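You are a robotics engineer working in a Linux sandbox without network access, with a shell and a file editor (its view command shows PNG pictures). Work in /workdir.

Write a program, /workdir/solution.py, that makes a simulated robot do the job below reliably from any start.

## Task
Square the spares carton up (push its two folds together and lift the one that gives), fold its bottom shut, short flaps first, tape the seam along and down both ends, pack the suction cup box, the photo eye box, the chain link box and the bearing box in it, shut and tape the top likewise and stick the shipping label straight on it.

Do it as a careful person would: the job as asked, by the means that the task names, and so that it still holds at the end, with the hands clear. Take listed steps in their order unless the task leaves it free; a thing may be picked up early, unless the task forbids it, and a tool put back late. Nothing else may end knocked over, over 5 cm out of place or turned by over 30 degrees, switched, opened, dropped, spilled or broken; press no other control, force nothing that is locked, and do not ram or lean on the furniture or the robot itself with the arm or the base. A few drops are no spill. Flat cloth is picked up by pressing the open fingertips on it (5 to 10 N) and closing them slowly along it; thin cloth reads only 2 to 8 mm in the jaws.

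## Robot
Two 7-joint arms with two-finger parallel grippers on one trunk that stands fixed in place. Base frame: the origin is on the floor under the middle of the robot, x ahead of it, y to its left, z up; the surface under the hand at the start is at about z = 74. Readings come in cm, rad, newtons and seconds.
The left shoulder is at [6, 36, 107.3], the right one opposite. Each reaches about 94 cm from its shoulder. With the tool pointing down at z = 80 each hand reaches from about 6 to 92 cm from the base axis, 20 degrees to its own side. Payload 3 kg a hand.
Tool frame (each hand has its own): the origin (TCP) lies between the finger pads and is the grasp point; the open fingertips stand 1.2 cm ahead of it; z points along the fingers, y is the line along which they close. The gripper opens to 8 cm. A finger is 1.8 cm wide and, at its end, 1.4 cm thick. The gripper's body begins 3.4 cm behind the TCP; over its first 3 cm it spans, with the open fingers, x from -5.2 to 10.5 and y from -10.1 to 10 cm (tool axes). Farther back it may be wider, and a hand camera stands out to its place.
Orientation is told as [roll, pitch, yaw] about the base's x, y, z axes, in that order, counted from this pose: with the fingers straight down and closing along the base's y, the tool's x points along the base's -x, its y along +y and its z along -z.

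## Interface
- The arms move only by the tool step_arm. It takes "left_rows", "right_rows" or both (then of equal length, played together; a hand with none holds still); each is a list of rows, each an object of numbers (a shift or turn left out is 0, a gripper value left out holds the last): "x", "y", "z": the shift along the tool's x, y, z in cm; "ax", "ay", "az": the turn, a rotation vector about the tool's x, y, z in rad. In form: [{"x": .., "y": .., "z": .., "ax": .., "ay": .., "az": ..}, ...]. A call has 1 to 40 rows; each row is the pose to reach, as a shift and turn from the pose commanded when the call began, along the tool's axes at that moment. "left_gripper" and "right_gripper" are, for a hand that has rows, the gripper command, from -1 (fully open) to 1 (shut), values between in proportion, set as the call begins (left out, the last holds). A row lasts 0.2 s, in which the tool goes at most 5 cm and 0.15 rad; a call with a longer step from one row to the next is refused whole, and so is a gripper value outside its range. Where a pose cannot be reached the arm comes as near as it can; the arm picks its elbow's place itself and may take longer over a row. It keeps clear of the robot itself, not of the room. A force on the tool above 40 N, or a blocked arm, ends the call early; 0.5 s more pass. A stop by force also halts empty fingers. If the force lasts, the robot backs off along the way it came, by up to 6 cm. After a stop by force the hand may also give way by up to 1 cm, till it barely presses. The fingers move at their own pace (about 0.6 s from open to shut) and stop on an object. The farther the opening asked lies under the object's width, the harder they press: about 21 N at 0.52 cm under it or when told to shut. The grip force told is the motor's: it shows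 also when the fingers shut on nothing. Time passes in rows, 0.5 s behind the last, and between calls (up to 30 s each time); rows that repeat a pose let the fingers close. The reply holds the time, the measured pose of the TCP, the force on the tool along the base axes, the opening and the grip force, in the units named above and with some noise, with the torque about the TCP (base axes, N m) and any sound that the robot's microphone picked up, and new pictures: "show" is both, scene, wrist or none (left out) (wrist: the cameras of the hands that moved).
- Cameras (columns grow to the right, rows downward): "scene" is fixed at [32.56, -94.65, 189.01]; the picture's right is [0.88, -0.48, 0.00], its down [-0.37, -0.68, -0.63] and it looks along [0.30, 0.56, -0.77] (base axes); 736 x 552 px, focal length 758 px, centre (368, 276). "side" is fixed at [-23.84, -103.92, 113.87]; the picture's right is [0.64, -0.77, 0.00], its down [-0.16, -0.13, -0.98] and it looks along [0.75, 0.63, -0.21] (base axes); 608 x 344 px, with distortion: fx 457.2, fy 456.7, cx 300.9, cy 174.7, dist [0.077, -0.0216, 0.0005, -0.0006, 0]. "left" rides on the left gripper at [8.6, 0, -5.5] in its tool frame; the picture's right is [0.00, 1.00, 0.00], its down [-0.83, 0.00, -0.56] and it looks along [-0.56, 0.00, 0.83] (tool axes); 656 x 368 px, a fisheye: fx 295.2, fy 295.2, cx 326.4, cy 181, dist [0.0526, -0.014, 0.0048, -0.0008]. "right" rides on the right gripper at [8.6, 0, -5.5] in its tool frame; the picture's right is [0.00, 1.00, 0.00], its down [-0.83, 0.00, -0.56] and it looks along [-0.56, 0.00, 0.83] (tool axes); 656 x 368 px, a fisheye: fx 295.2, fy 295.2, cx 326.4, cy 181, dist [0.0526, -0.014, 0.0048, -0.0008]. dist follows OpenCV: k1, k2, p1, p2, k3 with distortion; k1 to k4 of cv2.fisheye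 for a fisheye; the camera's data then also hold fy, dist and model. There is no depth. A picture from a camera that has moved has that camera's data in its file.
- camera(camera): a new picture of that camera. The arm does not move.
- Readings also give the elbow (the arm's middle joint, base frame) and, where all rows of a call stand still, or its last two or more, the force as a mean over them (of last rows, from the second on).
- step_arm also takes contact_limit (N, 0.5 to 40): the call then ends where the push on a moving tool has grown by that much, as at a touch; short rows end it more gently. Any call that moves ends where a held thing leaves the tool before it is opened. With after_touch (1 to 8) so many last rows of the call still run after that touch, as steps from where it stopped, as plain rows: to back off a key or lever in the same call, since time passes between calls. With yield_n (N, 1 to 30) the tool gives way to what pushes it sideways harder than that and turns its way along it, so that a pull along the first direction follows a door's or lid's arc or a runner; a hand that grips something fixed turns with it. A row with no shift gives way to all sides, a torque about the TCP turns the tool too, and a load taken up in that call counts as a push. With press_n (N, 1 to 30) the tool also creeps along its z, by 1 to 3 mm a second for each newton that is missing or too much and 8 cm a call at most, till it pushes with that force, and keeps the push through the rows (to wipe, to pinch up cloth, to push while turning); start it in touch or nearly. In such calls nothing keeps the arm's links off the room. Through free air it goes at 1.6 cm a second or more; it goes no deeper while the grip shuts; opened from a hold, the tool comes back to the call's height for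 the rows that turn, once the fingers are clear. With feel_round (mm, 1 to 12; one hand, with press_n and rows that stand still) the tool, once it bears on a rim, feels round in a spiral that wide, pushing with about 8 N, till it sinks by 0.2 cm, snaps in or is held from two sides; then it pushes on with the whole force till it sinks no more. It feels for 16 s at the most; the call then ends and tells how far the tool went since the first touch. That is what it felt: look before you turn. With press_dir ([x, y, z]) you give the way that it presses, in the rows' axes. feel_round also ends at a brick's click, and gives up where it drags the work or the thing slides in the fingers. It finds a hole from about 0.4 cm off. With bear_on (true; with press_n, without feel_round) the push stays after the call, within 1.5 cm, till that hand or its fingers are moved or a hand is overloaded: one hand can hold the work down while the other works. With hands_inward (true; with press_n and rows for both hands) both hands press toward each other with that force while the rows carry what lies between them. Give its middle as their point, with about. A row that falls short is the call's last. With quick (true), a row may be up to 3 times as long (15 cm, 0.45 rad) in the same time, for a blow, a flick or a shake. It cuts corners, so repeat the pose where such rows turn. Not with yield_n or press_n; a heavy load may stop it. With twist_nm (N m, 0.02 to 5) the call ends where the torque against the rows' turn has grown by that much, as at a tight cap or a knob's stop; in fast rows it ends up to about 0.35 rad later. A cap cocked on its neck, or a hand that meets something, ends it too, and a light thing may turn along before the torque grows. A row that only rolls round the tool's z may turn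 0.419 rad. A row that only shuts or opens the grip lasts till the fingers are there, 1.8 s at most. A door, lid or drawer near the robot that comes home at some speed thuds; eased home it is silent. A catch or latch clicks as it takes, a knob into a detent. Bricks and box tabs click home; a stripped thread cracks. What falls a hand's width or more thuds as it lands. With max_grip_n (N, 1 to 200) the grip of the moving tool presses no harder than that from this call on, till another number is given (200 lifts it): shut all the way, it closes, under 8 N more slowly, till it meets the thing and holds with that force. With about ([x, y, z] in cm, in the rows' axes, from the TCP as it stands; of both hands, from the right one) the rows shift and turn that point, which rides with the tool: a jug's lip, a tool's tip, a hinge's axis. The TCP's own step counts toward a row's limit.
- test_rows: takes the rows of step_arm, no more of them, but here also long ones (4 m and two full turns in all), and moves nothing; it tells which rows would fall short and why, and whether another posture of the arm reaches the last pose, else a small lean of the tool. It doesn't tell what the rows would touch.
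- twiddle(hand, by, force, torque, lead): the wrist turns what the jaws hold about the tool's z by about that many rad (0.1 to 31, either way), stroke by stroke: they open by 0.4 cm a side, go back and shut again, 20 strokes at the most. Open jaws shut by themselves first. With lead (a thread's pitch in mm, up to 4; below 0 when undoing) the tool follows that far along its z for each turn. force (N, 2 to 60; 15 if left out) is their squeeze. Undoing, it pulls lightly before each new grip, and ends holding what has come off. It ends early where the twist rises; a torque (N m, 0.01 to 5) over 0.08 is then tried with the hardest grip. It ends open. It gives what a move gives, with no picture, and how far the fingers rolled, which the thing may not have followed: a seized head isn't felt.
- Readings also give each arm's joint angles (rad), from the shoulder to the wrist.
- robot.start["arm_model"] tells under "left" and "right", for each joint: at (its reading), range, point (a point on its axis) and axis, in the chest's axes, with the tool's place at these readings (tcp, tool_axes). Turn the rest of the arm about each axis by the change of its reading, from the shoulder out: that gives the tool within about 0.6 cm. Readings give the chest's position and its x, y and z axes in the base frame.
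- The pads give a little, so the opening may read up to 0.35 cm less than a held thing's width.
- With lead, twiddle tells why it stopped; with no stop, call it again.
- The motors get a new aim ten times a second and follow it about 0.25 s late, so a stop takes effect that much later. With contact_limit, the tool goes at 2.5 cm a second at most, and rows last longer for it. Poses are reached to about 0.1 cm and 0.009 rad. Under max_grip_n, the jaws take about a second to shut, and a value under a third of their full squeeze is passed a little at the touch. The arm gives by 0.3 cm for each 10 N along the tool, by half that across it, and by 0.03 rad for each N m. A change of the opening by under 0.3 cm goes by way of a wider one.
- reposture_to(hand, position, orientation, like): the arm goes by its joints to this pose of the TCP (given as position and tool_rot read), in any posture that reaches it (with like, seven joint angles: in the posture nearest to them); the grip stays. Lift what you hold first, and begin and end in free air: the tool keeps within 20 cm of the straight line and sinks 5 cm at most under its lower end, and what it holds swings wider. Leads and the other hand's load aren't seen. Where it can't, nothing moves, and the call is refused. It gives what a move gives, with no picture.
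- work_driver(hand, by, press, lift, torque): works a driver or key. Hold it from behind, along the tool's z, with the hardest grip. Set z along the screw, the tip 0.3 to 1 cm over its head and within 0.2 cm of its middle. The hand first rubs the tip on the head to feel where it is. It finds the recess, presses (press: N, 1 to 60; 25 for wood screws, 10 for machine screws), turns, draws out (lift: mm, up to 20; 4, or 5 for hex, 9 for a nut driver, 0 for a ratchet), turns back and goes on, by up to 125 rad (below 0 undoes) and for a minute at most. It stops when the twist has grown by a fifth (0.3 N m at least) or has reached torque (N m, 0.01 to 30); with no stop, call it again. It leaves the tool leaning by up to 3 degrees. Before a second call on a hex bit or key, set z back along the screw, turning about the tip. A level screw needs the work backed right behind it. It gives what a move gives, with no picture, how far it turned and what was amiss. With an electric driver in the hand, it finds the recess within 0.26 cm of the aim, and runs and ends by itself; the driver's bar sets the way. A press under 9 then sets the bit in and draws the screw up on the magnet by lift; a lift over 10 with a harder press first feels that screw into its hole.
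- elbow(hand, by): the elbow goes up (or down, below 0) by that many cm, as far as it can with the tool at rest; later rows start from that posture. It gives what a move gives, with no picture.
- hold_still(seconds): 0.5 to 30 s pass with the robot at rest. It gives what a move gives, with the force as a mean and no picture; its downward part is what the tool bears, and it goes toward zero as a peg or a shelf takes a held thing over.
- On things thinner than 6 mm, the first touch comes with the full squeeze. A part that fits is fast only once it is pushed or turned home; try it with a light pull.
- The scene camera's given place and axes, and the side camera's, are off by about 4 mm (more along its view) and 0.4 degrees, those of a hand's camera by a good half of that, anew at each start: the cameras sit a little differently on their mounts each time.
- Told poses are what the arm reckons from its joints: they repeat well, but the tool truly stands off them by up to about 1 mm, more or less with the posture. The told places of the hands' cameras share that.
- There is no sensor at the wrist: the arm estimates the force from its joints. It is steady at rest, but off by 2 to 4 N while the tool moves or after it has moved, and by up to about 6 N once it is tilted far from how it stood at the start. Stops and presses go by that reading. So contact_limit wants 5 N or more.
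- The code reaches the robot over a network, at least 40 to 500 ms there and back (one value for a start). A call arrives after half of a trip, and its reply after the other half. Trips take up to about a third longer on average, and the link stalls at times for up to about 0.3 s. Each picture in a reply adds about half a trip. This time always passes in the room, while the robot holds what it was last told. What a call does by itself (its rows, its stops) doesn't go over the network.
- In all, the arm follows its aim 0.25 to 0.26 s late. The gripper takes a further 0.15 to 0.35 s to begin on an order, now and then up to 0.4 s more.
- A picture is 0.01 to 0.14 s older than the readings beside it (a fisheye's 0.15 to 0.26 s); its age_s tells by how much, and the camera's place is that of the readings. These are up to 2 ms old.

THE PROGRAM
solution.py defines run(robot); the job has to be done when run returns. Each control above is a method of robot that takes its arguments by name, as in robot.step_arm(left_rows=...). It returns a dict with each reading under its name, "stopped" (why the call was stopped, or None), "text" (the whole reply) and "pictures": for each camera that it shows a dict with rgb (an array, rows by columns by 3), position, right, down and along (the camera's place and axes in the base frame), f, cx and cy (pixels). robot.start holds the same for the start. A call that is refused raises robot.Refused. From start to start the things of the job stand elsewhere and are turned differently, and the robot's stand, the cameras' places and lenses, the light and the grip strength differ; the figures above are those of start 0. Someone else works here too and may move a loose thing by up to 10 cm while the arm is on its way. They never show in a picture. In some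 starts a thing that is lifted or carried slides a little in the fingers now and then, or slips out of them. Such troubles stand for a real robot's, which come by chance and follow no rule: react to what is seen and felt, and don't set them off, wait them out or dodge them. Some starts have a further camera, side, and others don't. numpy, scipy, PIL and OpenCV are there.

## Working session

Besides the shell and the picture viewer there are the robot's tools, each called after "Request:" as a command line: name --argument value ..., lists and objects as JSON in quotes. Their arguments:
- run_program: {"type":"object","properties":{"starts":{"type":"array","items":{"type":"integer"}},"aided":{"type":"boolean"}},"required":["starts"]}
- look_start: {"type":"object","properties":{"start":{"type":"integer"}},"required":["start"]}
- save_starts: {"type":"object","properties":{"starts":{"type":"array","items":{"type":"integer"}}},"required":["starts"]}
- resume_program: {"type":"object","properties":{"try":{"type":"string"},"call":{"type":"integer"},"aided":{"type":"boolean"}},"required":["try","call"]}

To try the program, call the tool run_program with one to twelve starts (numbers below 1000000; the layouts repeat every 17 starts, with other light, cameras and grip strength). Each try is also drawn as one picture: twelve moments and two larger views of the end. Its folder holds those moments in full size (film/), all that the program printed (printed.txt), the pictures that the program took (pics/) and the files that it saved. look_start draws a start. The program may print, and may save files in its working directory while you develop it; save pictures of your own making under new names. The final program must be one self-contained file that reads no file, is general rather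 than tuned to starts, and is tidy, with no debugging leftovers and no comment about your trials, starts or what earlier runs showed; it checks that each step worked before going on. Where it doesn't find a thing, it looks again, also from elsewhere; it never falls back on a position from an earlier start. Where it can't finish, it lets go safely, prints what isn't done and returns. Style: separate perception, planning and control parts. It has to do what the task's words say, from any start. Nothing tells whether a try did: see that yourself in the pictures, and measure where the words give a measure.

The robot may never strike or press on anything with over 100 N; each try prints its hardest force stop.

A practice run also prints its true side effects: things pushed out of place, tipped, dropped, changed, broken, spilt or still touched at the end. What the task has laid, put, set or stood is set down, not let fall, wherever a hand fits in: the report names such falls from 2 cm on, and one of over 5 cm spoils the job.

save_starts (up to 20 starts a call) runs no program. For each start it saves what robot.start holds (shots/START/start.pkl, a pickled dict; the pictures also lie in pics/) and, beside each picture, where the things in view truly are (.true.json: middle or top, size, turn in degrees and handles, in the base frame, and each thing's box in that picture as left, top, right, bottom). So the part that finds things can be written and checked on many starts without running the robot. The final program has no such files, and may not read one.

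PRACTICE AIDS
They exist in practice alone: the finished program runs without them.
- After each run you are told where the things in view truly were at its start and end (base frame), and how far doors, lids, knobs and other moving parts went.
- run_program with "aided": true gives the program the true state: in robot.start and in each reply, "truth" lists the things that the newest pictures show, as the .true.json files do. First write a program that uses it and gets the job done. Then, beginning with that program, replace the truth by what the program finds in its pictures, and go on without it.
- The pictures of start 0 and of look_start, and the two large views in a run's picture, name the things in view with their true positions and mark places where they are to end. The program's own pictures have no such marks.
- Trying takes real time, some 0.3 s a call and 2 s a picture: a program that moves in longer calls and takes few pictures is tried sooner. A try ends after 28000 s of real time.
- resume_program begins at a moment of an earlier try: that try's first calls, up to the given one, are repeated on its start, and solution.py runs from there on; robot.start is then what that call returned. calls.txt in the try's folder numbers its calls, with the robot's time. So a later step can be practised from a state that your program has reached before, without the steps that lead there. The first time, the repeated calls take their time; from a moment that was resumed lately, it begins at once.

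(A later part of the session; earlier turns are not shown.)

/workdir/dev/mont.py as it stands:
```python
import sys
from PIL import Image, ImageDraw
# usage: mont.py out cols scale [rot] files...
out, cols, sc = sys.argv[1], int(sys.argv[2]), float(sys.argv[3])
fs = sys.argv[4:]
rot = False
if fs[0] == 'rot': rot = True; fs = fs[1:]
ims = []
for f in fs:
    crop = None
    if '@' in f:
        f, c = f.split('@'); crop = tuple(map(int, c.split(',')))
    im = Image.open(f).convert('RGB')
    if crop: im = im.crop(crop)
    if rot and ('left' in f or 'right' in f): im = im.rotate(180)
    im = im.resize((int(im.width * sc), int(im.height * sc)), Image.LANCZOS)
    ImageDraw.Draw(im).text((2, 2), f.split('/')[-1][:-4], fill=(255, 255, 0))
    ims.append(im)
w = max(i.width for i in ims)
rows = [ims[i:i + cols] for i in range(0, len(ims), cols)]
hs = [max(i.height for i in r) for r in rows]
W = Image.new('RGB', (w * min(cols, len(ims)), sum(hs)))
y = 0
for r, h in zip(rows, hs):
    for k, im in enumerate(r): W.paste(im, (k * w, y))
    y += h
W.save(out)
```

View /workdir/pics/m.png

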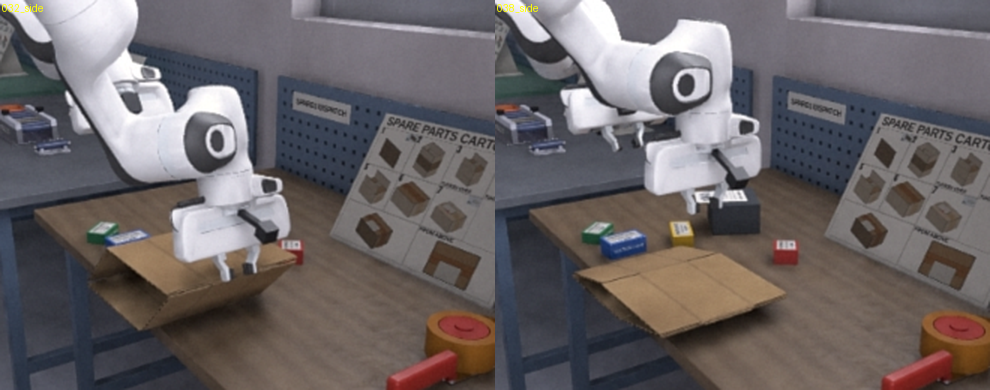

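```bash
cd /workdir && ls && ls dev runs && cat dev/base.py
```

```text
dev
pics
runs
shots
solution.py
start0
dev:
base.py
exp1.py
exp2.py
kin.py
last.sh
mont.py

runs:
002_start0
003_start9
004_start9
005_start9
006_start1
007_start1
008_start11
009_start11
010_start11
011_start11
012_start11
013_start11
import numpy as np, cv2, json, pickle, time
from scipy.spatial.transform import Rotation as Rot, Slerp

DOWN = np.diag([-1.0, 1.0, -1.0])

def rot_of(rpy):
    return Rot.from_euler('xyz', rpy).as_matrix() @ DOWN

def rpy_of(R):
    return Rot.from_matrix(R @ DOWN.T).as_euler('xyz')

def unit(v):
    v = np.asarray(v, float); return v / np.linalg.norm(v)

def frame(z, x):
    z = unit(z); x = np.asarray(x, float); x = unit(x - z * (x @ z))
    return np.column_stack([x, np.cross(z, x), z])

def Rz(a): return Rot.from_rotvec([0, 0, a]).as_matrix()
def Rx(a): return Rot.from_rotvec([a, 0, 0]).as_matrix()
def Ry(a): return Rot.from_rotvec([0, a, 0]).as_matrix()
rad = np.radians

class Bot:
    def __init__(s, robot):
        s.r = robot; s.last = robot.start
        s.cmd = {h: s.pose(h) for h in ('left', 'right')}
        s.lost = {'left': False, 'right': False}
    def pose(s, h):
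        return np.array(s.last[h + '_position'], float), rot_of(s.last[h + '_tool_rot'])
    def go(s, left=None, right=None, v=4.0, w=0.14, **kw):
        tg = {h: t for h, t in (('left', left), ('right', right)) if t is not None}
        n = 1
        for h, (p, R) in tg.items():
            p0, R0 = s.cmd[h]
            n = max(n, np.linalg.norm(np.array(p) - p0) / v, Rot.from_matrix(R0.T @ R).magnitude() / w)
        n = int(np.ceil(n))
        path = {}
        for h, (p, R) in tg.items():
            p0, R0 = s.cmd[h]; rv = Rot.from_matrix(R0.T @ R).as_rotvec()
            path[h] = [(p0 + (np.array(p) - p0) * k / n, R0 @ Rot.from_rotvec(rv * k / n).as_matrix()) for k in range(1, n + 1)]
        return s.play(path, **kw)
    def guess(s, h):
        p, R = s.pose(h); f = R.T @ s.last[h + '_force']
        s.cmd[h] = (p - R @ (f * [.015, .015, .03]), s.cmd[h][1] if Rot.from_matrix(R.T @ s.cmd[h][1]).magnitude() < .03 else R); s.lost[h] = True
    def play(s, path, **kw):
        if any(np.linalg.norm(ps[0][0] - s.cmd[h][0]) > 4.9 or Rot.from_matrix(s.cmd[h][1].T @ ps[0][1]).magnitude() > .149 for h, ps in path.items()):
            print('jump'); s.go(**{h: ps[0] for h, ps in path.items()})
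        n = len(next(iter(path.values())))
        for i in range(0, n, 40):
            a = dict(kw)
            if i + 40 < n: a.pop('show', None)
            for h, ps in path.items():
                p0, R0 = s.cmd[h]; rows = []
                for p, R in ps[i:i + 40]:
                    d = R0.T @ (p - p0); r = Rot.from_matrix(R0.T @ R).as_rotvec()
                    rows.append(dict(zip(('x', 'y', 'z', 'ax', 'ay', 'az'), map(float, np.r_[d, r]))))
                a[h + '_rows'] = rows
            s.last = s.r.step_arm(**a)
            for h, ps in path.items():
                s.cmd[h] = ps[min(i + 39, n - 1)]
                far = [s.last[k] for k in s.last if k.startswith(h) and 'reach' in k]
                if far: print(s.last['clock'], h, 'REACH', far)
                if far or s.last['stopped'] or 'press_n' in kw or 'yield_n' in kw: s.guess(h)
                elif s.lost[h] and np.linalg.norm(s.last[h + '_force']) < 6.5:
                    s.cmd[h] = s.pose(h); s.lost[h] = False
            for k in s.last:
                if 'sound' in k or 'heard' in k: print(s.last['clock'], k, s.last[k])
            if s.last['stopped']:
                print(s.last['clock'], 'STOPPED', s.last['stopped'][:110])
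                if 'contact_limit' not in kw:
                    print(state(s.r.camera(camera='scene'))); s.r.camera(camera='side'); raise SystemExit
                break
        return s.last
    def hold(s, h, n=2, **kw):
        return s.play({k: [s.cmd[k]] * n for k in (('left', 'right') if h == 'both' else (h,))}, **kw)

CT = np.column_stack([[0, 1, 0], unit([-0.828, 0, -0.561]), unit([-0.561, 0, 0.828])])
def cam_pose(eye, target, up_hint):
    along = unit(np.array(target, float) - eye)
    right = unit(np.cross(along, up_hint)); down = np.cross(along, right)
    R = np.column_stack([right, down, along]) @ CT.T
    return np.array(eye, float) - R @ [8.6, 0, -5.5], R

def thing(r, name):
    for t in r.get('truth') or []:
        if t['name'] == name: return t

def project(cam, P):
    P = np.asarray(P, float); d = P - cam['position']
    x, y, z = d @ cam['right'], d @ cam['down'], d @ cam['along']
    k = cam.get('dist'); m = cam.get('model')
    if m == 'fisheye':
        r = np.hypot(x, y) + 1e-9; t = np.arctan2(r, z); t2 = t * t
        s = t * (1 + t2 * (k[0] + t2 * (k[1] + t2 * (k[2] + t2 * k[3])))) / r
        u, v = x * s, y * s; bad = t > 1.45
    else:
        bad = z < 1; z = np.maximum(z, 1); u, v = x / z, y / z
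        if k is not None:
            r2 = u * u + v * v; s = 1 + r2 * (k[0] + r2 * (k[1] + r2 * k[4])); bad = bad | (r2 > 1.2)
            u, v = u * s + 2 * k[2] * u * v + k[3] * (r2 + 2 * u * u), v * s + k[2] * (r2 + 2 * v * v) + 2 * k[3] * u * v
    uv = np.stack([cam['cx'] + cam['f'] * u, cam['cy'] + cam.get('fy', cam['f']) * v], -1)
    return np.where(np.asarray(bad)[..., None], -1e4, uv)

def ray(cam, uv):
    uv = np.asarray(uv, float)
    u = (uv[..., 0] - cam['cx']) / cam['f']; v = (uv[..., 1] - cam['cy']) / cam.get('fy', cam['f'])
    k = cam.get('dist'); r = np.hypot(u, v) + 1e-9
    if cam.get('model') == 'fisheye':
        t = r.copy()
        for _ in range(8): t2 = t * t; t = r / (1 + t2 * (k[0] + t2 * (k[1] + t2 * (k[2] + t2 * k[3]))))
        d = np.stack([u / r * np.sin(t), v / r * np.sin(t), np.cos(t)], -1)
    else:
        t = r.copy()
        if k is not None:
            for _ in range(8): t2 = t * t; t = r / (1 + t2 * (k[0] + t2 * (k[1] + t2 * k[4])))
        d = np.stack([u * t / r, v * t / r, np.ones_like(u)], -1); d /= np.linalg.norm(d, axis=-1, keepdims=True)
    return d @ np.array([cam['right'], cam['down'], cam['along']])

def ortho(cam, origin, ex, ey, nx, ny):
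    """pixel (i,j) shows origin + i*ex + j*ey"""
    I, J = np.meshgrid(np.arange(nx), np.arange(ny))
    uv = project(cam, np.asarray(origin) + I[..., None] * np.asarray(ex) + J[..., None] * np.asarray(ey)).astype(np.float32)
    return cv2.remap(cam['rgb'], uv[..., 0], uv[..., 1], cv2.INTER_CUBIC)

def state(r):
    out = []
    for t in r.get('truth') or []:
        n = t['name']
        if n == 'spares carton': out.insert(0, f"C{t['centre']} y{t['yaw']:.0f} t{t['tilt']}")
        elif 'now' in t: out.append(''.join(w[0] if w != 'back' else 'k' for w in n.split()[2:4]) + f"={t['now']:.0f}")
    return ' '.join(sorted(out))
def F(r): return f"FL{r['left_force']} FR{r['right_force']}"

def snap(b, cam='scene', tag=''):
    r = b.r.camera(camera=cam); print(tag, F(b.last), state(r)); return r
```

```bash
cd /workdir && cat dev/exp1.py && cat dev/exp2.py && cat dev/kin.py && cat dev/last.sh
```

```text
def square(b, robot):
    t = thing(robot.start, 'spares carton')
    c = np.array(t['centre'][:2] + [74.]); Y = Rz(rad(t['yaw'] + 90))
    P = lambda *v: c + Y @ v
    b.go(right=(P(0, -7.5, 4), Y @ Rz(rad(90)) @ DOWN))
    r = b.hold('right', 10, press_n=12); h = b.cmd['right'][0][2] - 74
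    c = np.array([63, -20, 74.]); Y = np.eye(3); RR = Rz(rad(90)) @ DOWN
    r = b.go(right=(P(0, -7.5, h), RR), v=.7, w=.04, press_n=12)
    r = b.go(right=(P(0, -7.5, 12), RR), show='wrist'); print(state(r))
    t = thing(r, 'spares carton')
    c = np.array(t['centre'][:2] + [74.]); Y = Rz(rad(t['yaw'] + 90))
    RL = lambda t: Y @ Rz(rad(-90)) @ Ry(rad(-t)) @ DOWN
    RR = Y @ RR
    cor = np.array([-.9, 0, 1.2])
    L = lambda y, z, t=0: (P(0, y, z) - RL(t) @ cor, RL(t)); R = lambda y, z: (P(0, y, z) - RR @ cor, RR)
    b.go(left=L(12, 10), right=R(-27, 10), left_gripper=.3, right_gripper=.3)
    b.go(left=L(11.5, .3, 6), right=R(-26.6, .25), v=1.5)
    pd = [float(v) for v in RR.T @ Y @ [0, 1, 0]]
    r = b.hold('right', 8, press_n=10, press_dir=pd)
    r = b.hold('right', 5, press_n=26, press_dir=pd); p1 = b.pose('right')[0]
    r = b.go(right=(b.cmd['right'][0] + [0, 0, 2.5], RR), v=.2, press_n=26, press_dir=pd)
    r = b.go(right=(b.cmd['right'][0] + [0, 0, 3.5], RR), v=.25, press_n=10, press_dir=pd); print(F(r), b.pose('right')[0] - p1)
    y0 = (Y.T @ (b.pose('right')[0] + RR @ cor - c))[1] + 15 * np.cos(rad(26))
    def arc(t):
        a = rad(mix(26, 82, t))
        return dict(right=R(y0 - 15 * np.cos(a) - min(1, 5 * t) * .3, 15 * np.sin(a) - .35 - 1.8 * t), left=L(11.5, .3 + 1.5 * t, 6 + 22 * min(1, 1.2 * t)))
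    r = sweep(b, arc, 24, show='scene'); print(F(r), state(r))
    def back(t):
        a = rad(mix(82, 36, t)); return dict(right=R(y0 - 15 * np.cos(a) - .3 - t, 15 * np.sin(a) - 2.15 + t))
    r = sweep(b, back, 12)
    r = b.go(left=L(15, 20, 10), right=R(-28.5, 20), show='scene'); print(F(r), state(r))
    return r

def pinch(c, C, th, fl, back=0, rr=6.2):
    d = np.array([np.cos(th), np.sin(th), 0]); n = np.array([np.sin(th), -np.cos(th), 0]); out = {}
    for h, s in (('left', -1), ('right', 1)):
        f = np.array([0, 0, np.cos(fl)]) + s * n * np.sin(fl)
        out[h] = (c + C @ (np.array([s * 10.85, 0, 4.65]) + (rr + back) * f), frame(-C @ f, C @ d))
    return out
def sweep(b, fn, n, **kw):
    ps = [fn(k / n) for k in range(1, n + 1)]
    return b.play({h: [p[h] for p in ps] for h in ps[0]}, **kw)
def mix(a, b, t): return a + (b - a) * t

def stand(b, r):
    t = thing(r, 'spares carton'); w = thing(r, 'spares carton back wall'); th = rad(180 - w['now'])
    Y = Rz(rad(t['yaw'] + 90)); c = (np.array(t['centre']) + w['centre']) / 2
    C0 = np.column_stack([[0, -1, 0], [0, 0, 1], [-1, 0, 0]]); C = Y @ C0
    r = b.go(**pinch(c + [0, 0, 12], C, th, 0, 8), left_gripper=.33, right_gripper=.33)
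    r = b.go(**pinch(c, C, th, 0, 5), v=2)
    r = b.go(**pinch(c, C, th, 0, 0), v=1, show='scene'); print(F(r), state(r), r['left_joint angles'], r['right_joint angles'])
    r = b.hold('both', 4, left_gripper=1, right_gripper=1); print(F(r), r['left_finger_gap'], r['right_finger_gap'])
    c1 = np.array([c[0], c[1], 90.]); fl = rad(15)
    r = sweep(b, lambda t: pinch(mix(c, c1, t), C, th, fl * t), 10)
    r = sweep(b, lambda t: pinch(c1, C, mix(th, rad(90), t), fl), 12, show='scene'); print(F(r), state(r), r['left_moment'], r['right_moment'])
    c2 = np.array([65, -17, 90.])
    r = sweep(b, lambda t: pinch(mix(c1, c2, t), Ry(rad(90) * t) @ C0, rad(90), fl), 16, show='scene'); print(F(r), state(r))
    C = Ry(rad(90)) @ C0; c3 = np.array([65, -17, 87.2])
    r = b.go(**pinch(c3, C, rad(90), fl), v=.7); print(F(r), r['left_joint angles'], r['right_joint angles'])
    return c3, C

def square(b, robot):
    t = thing(robot.start, 'spares carton')
    c = np.array(t['centre'][:2] + [74.]); Y = Rz(rad(t['yaw'] + 90))
    P = lambda *v: c + Y @ v
    b.go(right=(P(0, -7.5, 4), Y @ Rz(rad(90)) @ DOWN))
    r = b.hold('right', 10, press_n=12); h = b.cmd['right'][0][2] - 74
    c = np.array([63, -20, 74.]); Y = np.eye(3); RR = Rz(rad(90)) @ DOWN
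    r = b.go(right=(P(0, -7.5, h), RR), v=.7, w=.04, press_n=12)
    r = b.go(right=(P(0, -7.5, 12), RR), show='wrist'); print(state(r))
    t = thing(r, 'spares carton')
    c = np.array(t['centre'][:2] + [74.]); Y = Rz(rad(t['yaw'] + 90))
    RL = lambda t: Y @ Rz(rad(-90)) @ Ry(rad(-t)) @ DOWN
    RR = Y @ RR
    cor = np.array([-.9, 0, 1.2])
    L = lambda y, z, t=0: (P(0, y, z) - RL(t) @ cor, RL(t)); R = lambda y, z: (P(0, y, z) - RR @ cor, RR)
    b.go(left=L(12, 10), right=R(-27, 10), left_gripper=.3, right_gripper=.3)
    b.go(left=L(11.5, .3, 6), right=R(-26.6, .25), v=1.5)
    pd = [float(v) for v in RR.T @ Y @ [0, 1, 0]]
    r = b.hold('right', 8, press_n=10, press_dir=pd)
    r = b.hold('right', 5, press_n=26, press_dir=pd); p1 = b.pose('right')[0]
    r = b.go(right=(b.cmd['right'][0] + [0, 0, 2.5], RR), v=.2, press_n=26, press_dir=pd)
    r = b.go(right=(b.cmd['right'][0] + [0, 0, 3.5], RR), v=.25, press_n=10, press_dir=pd); print(F(r), b.pose('right')[0] - p1)
    y0 = (Y.T @ (b.pose('right')[0] + RR @ cor - c))[1] + 15 * np.cos(rad(26))
    short = lambda r: ' '.join(w for w in state(r).split() if w[0] in 'Ct-7' or w[:2] in ('kw', 'kb'))
    def at(a):
        t = (a - 26) / 56; a = rad(a)
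        return dict(right=R(y0 - 15 * np.cos(a) - min(1, 5 * t) * .3, 15 * np.sin(a) - .35 - 1.8 * t), left=L(11.5, .3 + 1.5 * t, 6 + 22 * min(1, 1.2 * t)))
    def move(a0, a1):
        r = sweep(b, lambda t: at(mix(a0, a1, t)), 16, show='scene'); print(a1, F(r), short(r))
    for T in (0, 30):
        move(26, 75)
        if T: r = robot.hold_still(seconds=T); print(F(r))
        r = b.go(right=R(-27, 5), v=1.5, show='scene'); print('free', F(r), short(r))
        r = robot.hold_still(seconds=10); print(F(r), short(robot.camera(camera='scene')))
        b.go(**at(26), v=1)
    move(26, 78)
    def over(a):
        Rt = RR @ Ry(rad(np.interp(a, [78, 88, 130], [0, 15, 25]))); k = np.interp(a, [78, 88], [2.4, 4.3]); a = rad(a)
        return dict(right=(P(0, y0 - .3 - 15 * np.cos(a), 15 * np.sin(a) + .35) - Rt @ [-.9, 0, 1.2 - k], Rt))
    r = sweep(b, lambda t: dict(over(mix(78, 88, t)), left=L(11.5 + 1.5 * t, 1.7 + 4 * t, 28 + 20 * t)), 12, show='scene'); print(F(r), short(r))
    b.go(left=L(22, 25, 30)); snap(b, 'side')
    for a0, a1 in ((88, 110), (110, 150)):
        r = sweep(b, lambda t: over(mix(a0, a1, t)), 12, show='scene'); print(a1, F(r), short(r))
    r = b.go(right=(b.cmd['right'][0] + [0, -5, 16], RR), v=1.5, show='scene'); print('free', F(r), short(r))
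    r = robot.hold_still(seconds=10); snap(b, 'side')

def pinch(c, C, th, fl, back=0, rr=6.2):
    d = np.array([np.cos(th), np.sin(th), 0]); n = np.array([np.sin(th), -np.cos(th), 0]); out = {}
    for h, s in (('left', -1), ('right', 1)):
        f = np.array([0, 0, np.cos(fl)]) + s * n * np.sin(fl)
        out[h] = (c + C @ (np.array([s * 10.85, 0, 4.65]) + (rr + back) * f), frame(-C @ f, C @ d))
    return out
def sweep(b, fn, n, **kw):
    ps = [fn(k / n) for k in range(1, n + 1)]
    return b.play({h: [p[h] for p in ps] for h in ps[0]}, **kw)
def mix(a, b, t): return a + (b - a) * t

def stand(b, r):
    t = thing(r, 'spares carton'); w = thing(r, 'spares carton back wall'); th = rad(180 - w['now'])
    Y = Rz(rad(t['yaw'] + 90)); c = (np.array(t['centre']) + w['centre']) / 2
    C0 = np.column_stack([[0, -1, 0], [0, 0, 1], [-1, 0, 0]]); C = Y @ C0
    r = b.go(**pinch(c + [0, 0, 12], C, th, 0, 8), left_gripper=.33, right_gripper=.33)
    r = b.go(**pinch(c, C, th, 0, 5), v=2)
    r = b.go(**pinch(c, C, th, 0, 0), v=1, show='scene'); print(F(r), state(r), r['left_joint angles'], r['right_joint angles'])
    r = b.hold('both', 4, left_gripper=1, right_gripper=1); print(F(r), r['left_finger_gap'], r['right_finger_gap'])
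    c1 = np.array([c[0], c[1], 90.]); fl = rad(15)
    r = sweep(b, lambda t: pinch(mix(c, c1, t), C, th, fl * t), 10)
    r = sweep(b, lambda t: pinch(c1, C, mix(th, rad(90), t), fl), 12, show='scene'); print(F(r), state(r), r['left_moment'], r['right_moment'])
    c2 = np.array([65, -17, 90.])
    r = sweep(b, lambda t: pinch(mix(c1, c2, t), Ry(rad(90) * t) @ C0, rad(90), fl), 16, show='scene'); print(F(r), state(r))
    C = Ry(rad(90)) @ C0; c3 = np.array([65, -17, 87.2])
    r = b.go(**pinch(c3, C, rad(90), fl), v=.7); print(F(r), r['left_joint angles'], r['right_joint angles'])
    return c3, C
import numpy as np
from base import *
LO = np.array([-2.862, -1.728, -2.862, 0.105, -2.862, -0.576, -3.648]); HI = np.array([2.862, 1.728, 2.862, 3.037, 2.862, 3.124, 2.077])
SH = np.array([6., -36, 107.3]); MIR = np.diag([1., -1, 1])
def fk(q, hand='right', pts=False):
    R = Rz(q[0]) @ Ry(q[1]); p3 = SH + R @ [0, 0, 31.6]
    R = R @ Rz(q[2]); e = p3 + R @ [8.25, 0, 0]
    R = R @ Ry(q[3]); p4 = e + R @ [-8.25, 0, 0]; w = p4 + R @ [0, 0, 38.4]
    R5 = R @ Rz(q[4]); R6 = R5 @ Ry(q[5]); p7 = w + R6 @ [-8.8, 0, 0]
    R = R6 @ Rz(q[6]); p = p7 + R @ [0, 0, 20.7]
    P = np.array([SH, p3, e, p4, w, p7, p])
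    if hand == 'left': P = P @ MIR; R = MIR @ R @ MIR
    return (P, R) if pts else (P[-1], R)
def ik_all(p, R, hand='right', n=200):
    """all solutions over a q7 sweep: returns q (m,7), wrist (m,3), elbow (m,3)"""
    p = np.array(p, float)
    if hand == 'left': p = MIR @ p; R = MIR @ R @ MIR
    q7 = np.linspace(LO[6], HI[6], n)
    x6 = np.cos(q7)[:, None] * R[:, 0] - np.sin(q7)[:, None] * R[:, 1]; z = R[:, 2]; y6 = np.cross(z, x6)
    W = p - 20.7 * z + 8.8 * x6; d = W - SH; D = np.linalg.norm(d, axis=1); u = d / D[:, None]
    a, b = np.hypot(31.6, 8.25), np.hypot(38.4, 8.25); al, be = np.arctan2(8.25, 31.6), np.arctan2(8.25, 38.4)
    out = []
    with np.errstate(invalid='ignore'):
        q4 = np.pi - np.arccos((a * a + b * b - D * D) / (2 * a * b)) + al + be
        sx = 8.25 * np.cos(q4) - 31.6 * np.sin(q4) - 8.25; sz = 8.25 * np.sin(q4) + 31.6 * np.cos(q4) + 38.4
        A, B = u @ z, -(u * x6).sum(1)
        for s in (1, -1):
            q6 = np.arctan2(B, A) + s * np.arccos(sz / D / np.hypot(A, B))
            q6 = (q6 + 1.8) % (2 * np.pi) - 1.8
            z5 = np.cos(q6)[:, None] * z - np.sin(q6)[:, None] * x6; x5 = np.cross(y6, z5)
            x4 = (d - sz[:, None] * z5) / sx[:, None]; y4 = np.cross(z5, x4)
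            q5 = np.arctan2((x5 * y4).sum(1), (x5 * x4).sum(1))
            z3 = np.cos(q4)[:, None] * z5 - np.sin(q4)[:, None] * x4; x3 = np.cross(y4, z3)
            for t in (1, -1):
                q2 = t * np.arccos(np.clip(z3[:, 2], -1, 1)); q1 = np.arctan2(t * z3[:, 1], t * z3[:, 0])
                y2 = np.c_[-np.sin(q1), np.cos(q1), 0 * q1]; x2 = np.cross(y2, z3)
                q3 = np.arctan2((x3 * y2).sum(1), (x3 * x2).sum(1))
                Q = np.c_[q1, q2, q3, q4, q5, q6, q7]
                ok = np.all((Q >= LO) & (Q <= HI), 1)
                out.append(np.c_[Q, W, SH + 31.6 * z3 + 8.25 * x3][ok])
    o = np.vstack(out); M = MIR if hand == 'left' else np.eye(3)
    return o[:, :7], o[:, 7:10] @ M, o[:, 10:] @ M
def margin(p, R, hand='right'):
    """best joint-limit margin (rad) among elbow-up solutions, -1 if none"""
    Q, W, E = ik_all(p, R, hand)
    if not len(Q): return -1, None
    lo = LO.copy(); lo[3] = 0.467
    m = np.minimum(Q - lo, HI - Q).min(1); m[E[:, 2] < 92] -= 5
    i = m.argmax(); return max(m[i], -.5), Q[i]
if __name__ == '__main__':
    import pickle
    for r in pickle.load(open('/workdir/runs/003_start9/log.pkl', 'rb'))[::2]:
        for h in ('right', 'left'):
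            q = np.array(r[h + '_joint angles']); p, R = fk(q, h)
            Q, W, E = ik_all(p, R, h, 2000)
            print(h, np.round(p - r[h + '_position'], 2), np.round(rpy_of(R) - r[h + '_tool_rot'], 3), len(Q), np.abs(Q - q).max(1).min() if len(Q) else None)
#!/bin/bash
# last.sh pattern cols scale [crop] [skip] [count]
D=$(ls -d /workdir/runs/* | tail -1)
F=$(ls $D/pics/*.png | grep -v /000_ | grep -E "$1" | tail -n +$((${5:-0}+1)) | head -${6:-99} | sed "s/\$/$4/")
echo $D $(echo $F | wc -w)
python3 /workdir/dev/mont.py /workdir/pics/m.png $2 $3 rot $F
```

View /workdir/start0/pics/000_scene.png

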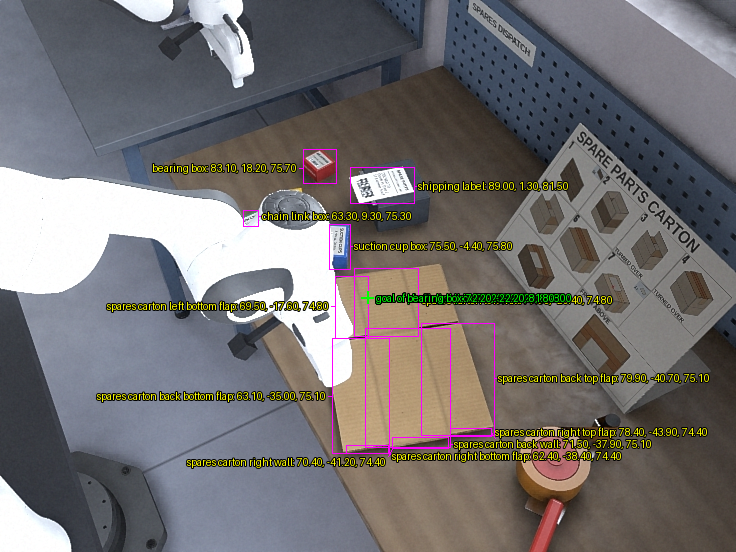

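```bash
cd /workdir && ls pics && cat shots/0/pics/*scene*.true.json | python3 -c "
import sys,json
d=json.load(sys.stdin)
for t in (d if isinstance(d,list) else d.get('things',d)): print(t)
" | cut -c1-420; cat runs/013_start11/calls.txt | tail -30; ls runs/013_start11
```

```text
m.png
sheet0.png
sheet1.png
sheet2.png
{'name': 'spares carton', 'centre': [76.4, -23.7, 74.2], 'size': [22.0, 10.1, 0.4], 'yaw': -109.0, 'tilt': 0, 'foot_top_z': [74.0, 74.3]}
{'name': 'suction cup box', 'centre': [75.5, -4.4, 75.8], 'size': [8.5, 4.8, 3.6], 'yaw': -122.0, 'tilt': 0, 'foot_top_z': [74.0, 77.6], 'box': [329, 224, 350, 269]}
{'name': 'spares carton inside', 'top': [72.2, -22.2, 81.8], 'size': [20.8, 13.8], 'yaw': -109.0}
{'name': 'photo eye box', 'centre': [72.8, 9.1, 75.5], 'size': [9.0, 4.4, 3.0], 'yaw': 73.0, 'tilt': 0, 'foot_top_z': [74.0, 77.0]}
{'name': 'chain link box', 'centre': [63.3, 9.3, 75.3], 'size': [7.0, 4.5, 2.6], 'yaw': 4.0, 'tilt': 0, 'foot_top_z': [74.0, 76.6], 'box': [243, 210, 258, 226]}
{'name': 'bearing box', 'centre': [83.1, 18.2, 75.7], 'size': [5.2, 5.0, 3.4], 'yaw': -81.0, 'tilt': 0, 'foot_top_z': [74.0, 77.4], 'box': [303, 149, 336, 183]}
{'name': 'shipping label', 'centre': [89.0, 1.3, 81.5], 'size': [7.6, 11.4, 0.0], 'yaw': -103.0, 'tilt': 0, 'foot_top_z': [81.4, 81.6], 'box': [350, 167, 414, 203]}
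{'name': 'spares carton back bottom flap', 'centre': [63.1, -35.0, 75.1], 'handles': [[59.2, -37.4, 75.1]], 'moves': 'turns', 'axis': [-0.32, -0.95, 0.0], 'pivot': [66.7, -36.2, 75.1], 'now': 0.0, 'shut_open': [90.0, 0.0], 'box': [332, 338, 389, 453]}
{'name': 'spares carton right bottom flap', 'centre': [62.4, -38.4, 74.4], 'handles': [[60.3, -35.2, 74.4]], 'moves': 'turns', 'axis': [0.32, 0.95, -0.03], 'pivot': [66.0, -39.7, 74.4], 'now': -0.0, 'shut_open': [90.0, 0.0], 'box': [346, 445, 388, 453]}
{'name': 'spares carton back wall', 'centre': [71.5, -37.9, 75.1], 'moves': 'turns', 'axis': [-0.95, 0.32, 0.0], 'pivot': [68.0, -48.3, 74.9], 'now': 178.0, 'shut_open': [90.0, 0.0], 'box': [365, 328, 450, 447]}
{'name': 'spares carton right wall', 'centre': [70.4, -41.2, 74.4], 'moves': 'turns', 'axis': [-0.95, 0.32, 0.0], 'pivot': [72.8, -34.1, 74.3], 'now': 2.0, 'shut_open': [90.0, 0.0], 'box': [392, 437, 448, 448]}
{'name': 'spares carton front bottom flap', 'centre': [68.0, -20.8, 74.2], 'handles': [[66.3, -16.5, 74.2]], 'moves': 'turns', 'axis': [0.32, 0.95, 0.0], 'pivot': [71.6, -22.0, 74.2], 'now': 0.0, 'shut_open': [90.0, 0.0]}
{'name': 'spares carton left bottom flap', 'centre': [69.5, -17.6, 74.8], 'handles': [[65.9, -18.9, 74.9]], 'moves': 'turns', 'axis': [-0.32, -0.95, 0.03], 'pivot': [73.1, -18.8, 74.8], 'now': 0.0, 'shut_open': [90.0, 0.0], 'box': [335, 276, 368, 338]}
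{'name': 'spares carton right top flap', 'centre': [78.4, -43.9, 74.4], 'handles': [[81.2, -44.9, 74.4]], 'moves': 'turns', 'axis': [-0.32, -0.95, 0.03], 'pivot': [74.8, -42.7, 74.4], 'now': -0.0, 'shut_open': [90.0, 0.0], 'box': [450, 428, 491, 436]}
{'name': 'spares carton back top flap', 'centre': [79.9, -40.7, 75.1], 'handles': [[82.8, -41.7, 75.1]], 'moves': 'turns', 'axis': [0.32, 0.95, 0.0], 'pivot': [76.3, -39.5, 75.1], 'now': 0.0, 'shut_open': [90.0, 0.0], 'box': [421, 323, 494, 435]}
{'name': 'spares carton left wall', 'centre': [77.5, -20.4, 74.8], 'moves': 'turns', 'axis': [-0.95, 0.32, 0.0], 'pivot': [75.1, -27.5, 74.9], 'now': 2.0, 'shut_open': [90.0, 0.0], 'box': [354, 268, 418, 336]}
1 3.2 s step_arm
2 5.8 s step_arm
3 8.8 s step_arm
4 10.0 s step_arm
5 13.0 s step_arm
6 14.9 s step_arm
7 17.1 s step_arm
8 18.7 s step_arm
9 21.9 s step_arm
10 25.3 s step_arm
11 29.1 s step_arm
12 31.8 s step_arm
13 42.4 s hold_still
14 42.5 s camera
15 44.1 s step_arm
16 47.9 s step_arm
17 78.6 s hold_still
18 81.2 s step_arm
19 91.8 s hold_still
20 91.9 s camera
21 93.3 s step_arm
22 97.1 s step_arm
23 100.2 s step_arm
24 102.0 s step_arm
25 102.1 s camera
26 105.2 s step_arm
27 108.2 s step_arm
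28 111.2 s step_arm
29 121.9 s hold_still
30 122.0 s camera
calls.txt
film
film.png
pics
printed.txt
solution.py
```

```bash
cd /workdir && ls runs/002_start0 runs/002_start0/pics runs/003_start9/pics | head -80; python3 - <<'E'
import pickle,cv2,numpy as np
ims=[]
for s in range(17):
    d=pickle.load(open(f'shots/{s}/start.pkl','rb'))
    print(s, list(d['pictures']), np.round(d['pictures']['scene']['position']), np.round(d['left_position']), np.round(d['right_position']))
E
```

```text
runs/002_start0:
calls.txt
film
film.png
pics
printed.txt
solution.py

runs/002_start0/pics:
000_left.json
000_left.png
000_right.json
000_right.png
000_scene.json
000_scene.png
000_side.json
000_side.png
001_right.json
001_right.png
002_right.json
002_right.png
003_right.json
003_right.png
005_right.json
005_right.png
006_right.json
006_right.png
007_left.json
007_left.png
009_scene.json
009_scene.png

runs/003_start9/pics:
000_left.json
000_left.png
000_right.json
000_right.png
000_scene.json
000_scene.png
000_side.json
000_side.png
001_right.json
001_right.png
001_scene.json
001_scene.png
002_right.json
002_right.png
002_scene.json
002_scene.png
003_right.json
003_right.png
003_scene.json
003_scene.png
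004_right.json
004_right.png
004_scene.json
004_scene.png
005_right.json
005_right.png
005_scene.json
005_scene.png
006_right.json
006_right.png
006_scene.json
006_scene.png
007_right.json
007_right.png
007_scene.json
007_scene.png
008_right.json
008_right.png
008_scene.json
008_scene.png
009_right.json
009_right.png
009_scene.json
009_scene.png
010_right.json
010_right.png
010_scene.json
0 ['scene', 'right', 'left', 'side'] [ 33. -95. 189.] [ 67.  19. 107.] [ 55. -37.  98.]
1 ['scene', 'right', 'left', 'side'] [ 70. -85. 137.] [62. 17. 99.] [ 61. -32. 105.]
2 ['scene', 'right', 'left', 'side'] [ 42.  21. 165.] [ 48.   7. 104.] [ 60. -34. 106.]
3 ['scene', 'right', 'left', 'side'] [ 43. -96. 143.] [ 55.  11. 102.] [ 51. -37. 104.]
4 ['scene', 'right', 'left', 'side'] [ 59. -90. 149.] [ 64.  10. 109.] [ 47. -43.  99.]
5 ['scene', 'right', 'left', 'side'] [ 31.  64. 145.] [ 55.  17. 108.] [ 61. -21.  99.]
6 ['scene', 'right', 'left', 'side'] [  32. -100.  142.] [ 41.   3. 107.] [ 50. -48. 101.]
7 ['scene', 'right', 'left', 'side'] [ 65. -86. 163.] [44. 54. 98.] [ 49. -38. 106.]
8 ['scene', 'right', 'left', 'side'] [ 31.  67. 171.] [ 43.  56. 105.] [ 48. -38. 108.]
9 ['scene', 'right', 'left', 'side'] [101. -63. 158.] [58. 23. 98.] [ 57. -32. 100.]
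10 ['scene', 'right', 'left', 'side'] [ 52.  64. 181.] [ 42.  58. 108.] [ 54. -32. 102.]
11 ['scene', 'right', 'left', 'side'] [ 67. -81. 153.] [ 54.  18. 107.] [ 57. -34. 107.]
12 ['scene', 'right', 'left', 'side'] [ 65. -87. 153.] [ 55.  12. 103.] [ 55. -29. 102.]
13 ['scene', 'right', 'left', 'side'] [ 16.  53. 171.] [ 42.  57. 108.] [ 49. -35. 108.]
14 ['scene', 'right', 'left', 'side'] [  52. -120.  167.] [ 57.   2. 102.] [ 47. -35. 108.]
15 ['scene', 'right', 'left', 'side'] [  47. -126.  165.] [ 58.   3. 103.] [ 45. -44. 106.]
16 ['scene', 'right', 'left', 'side'] [ 68. -82. 137.] [ 55.  25. 103.] [ 58. -19. 108.]
```

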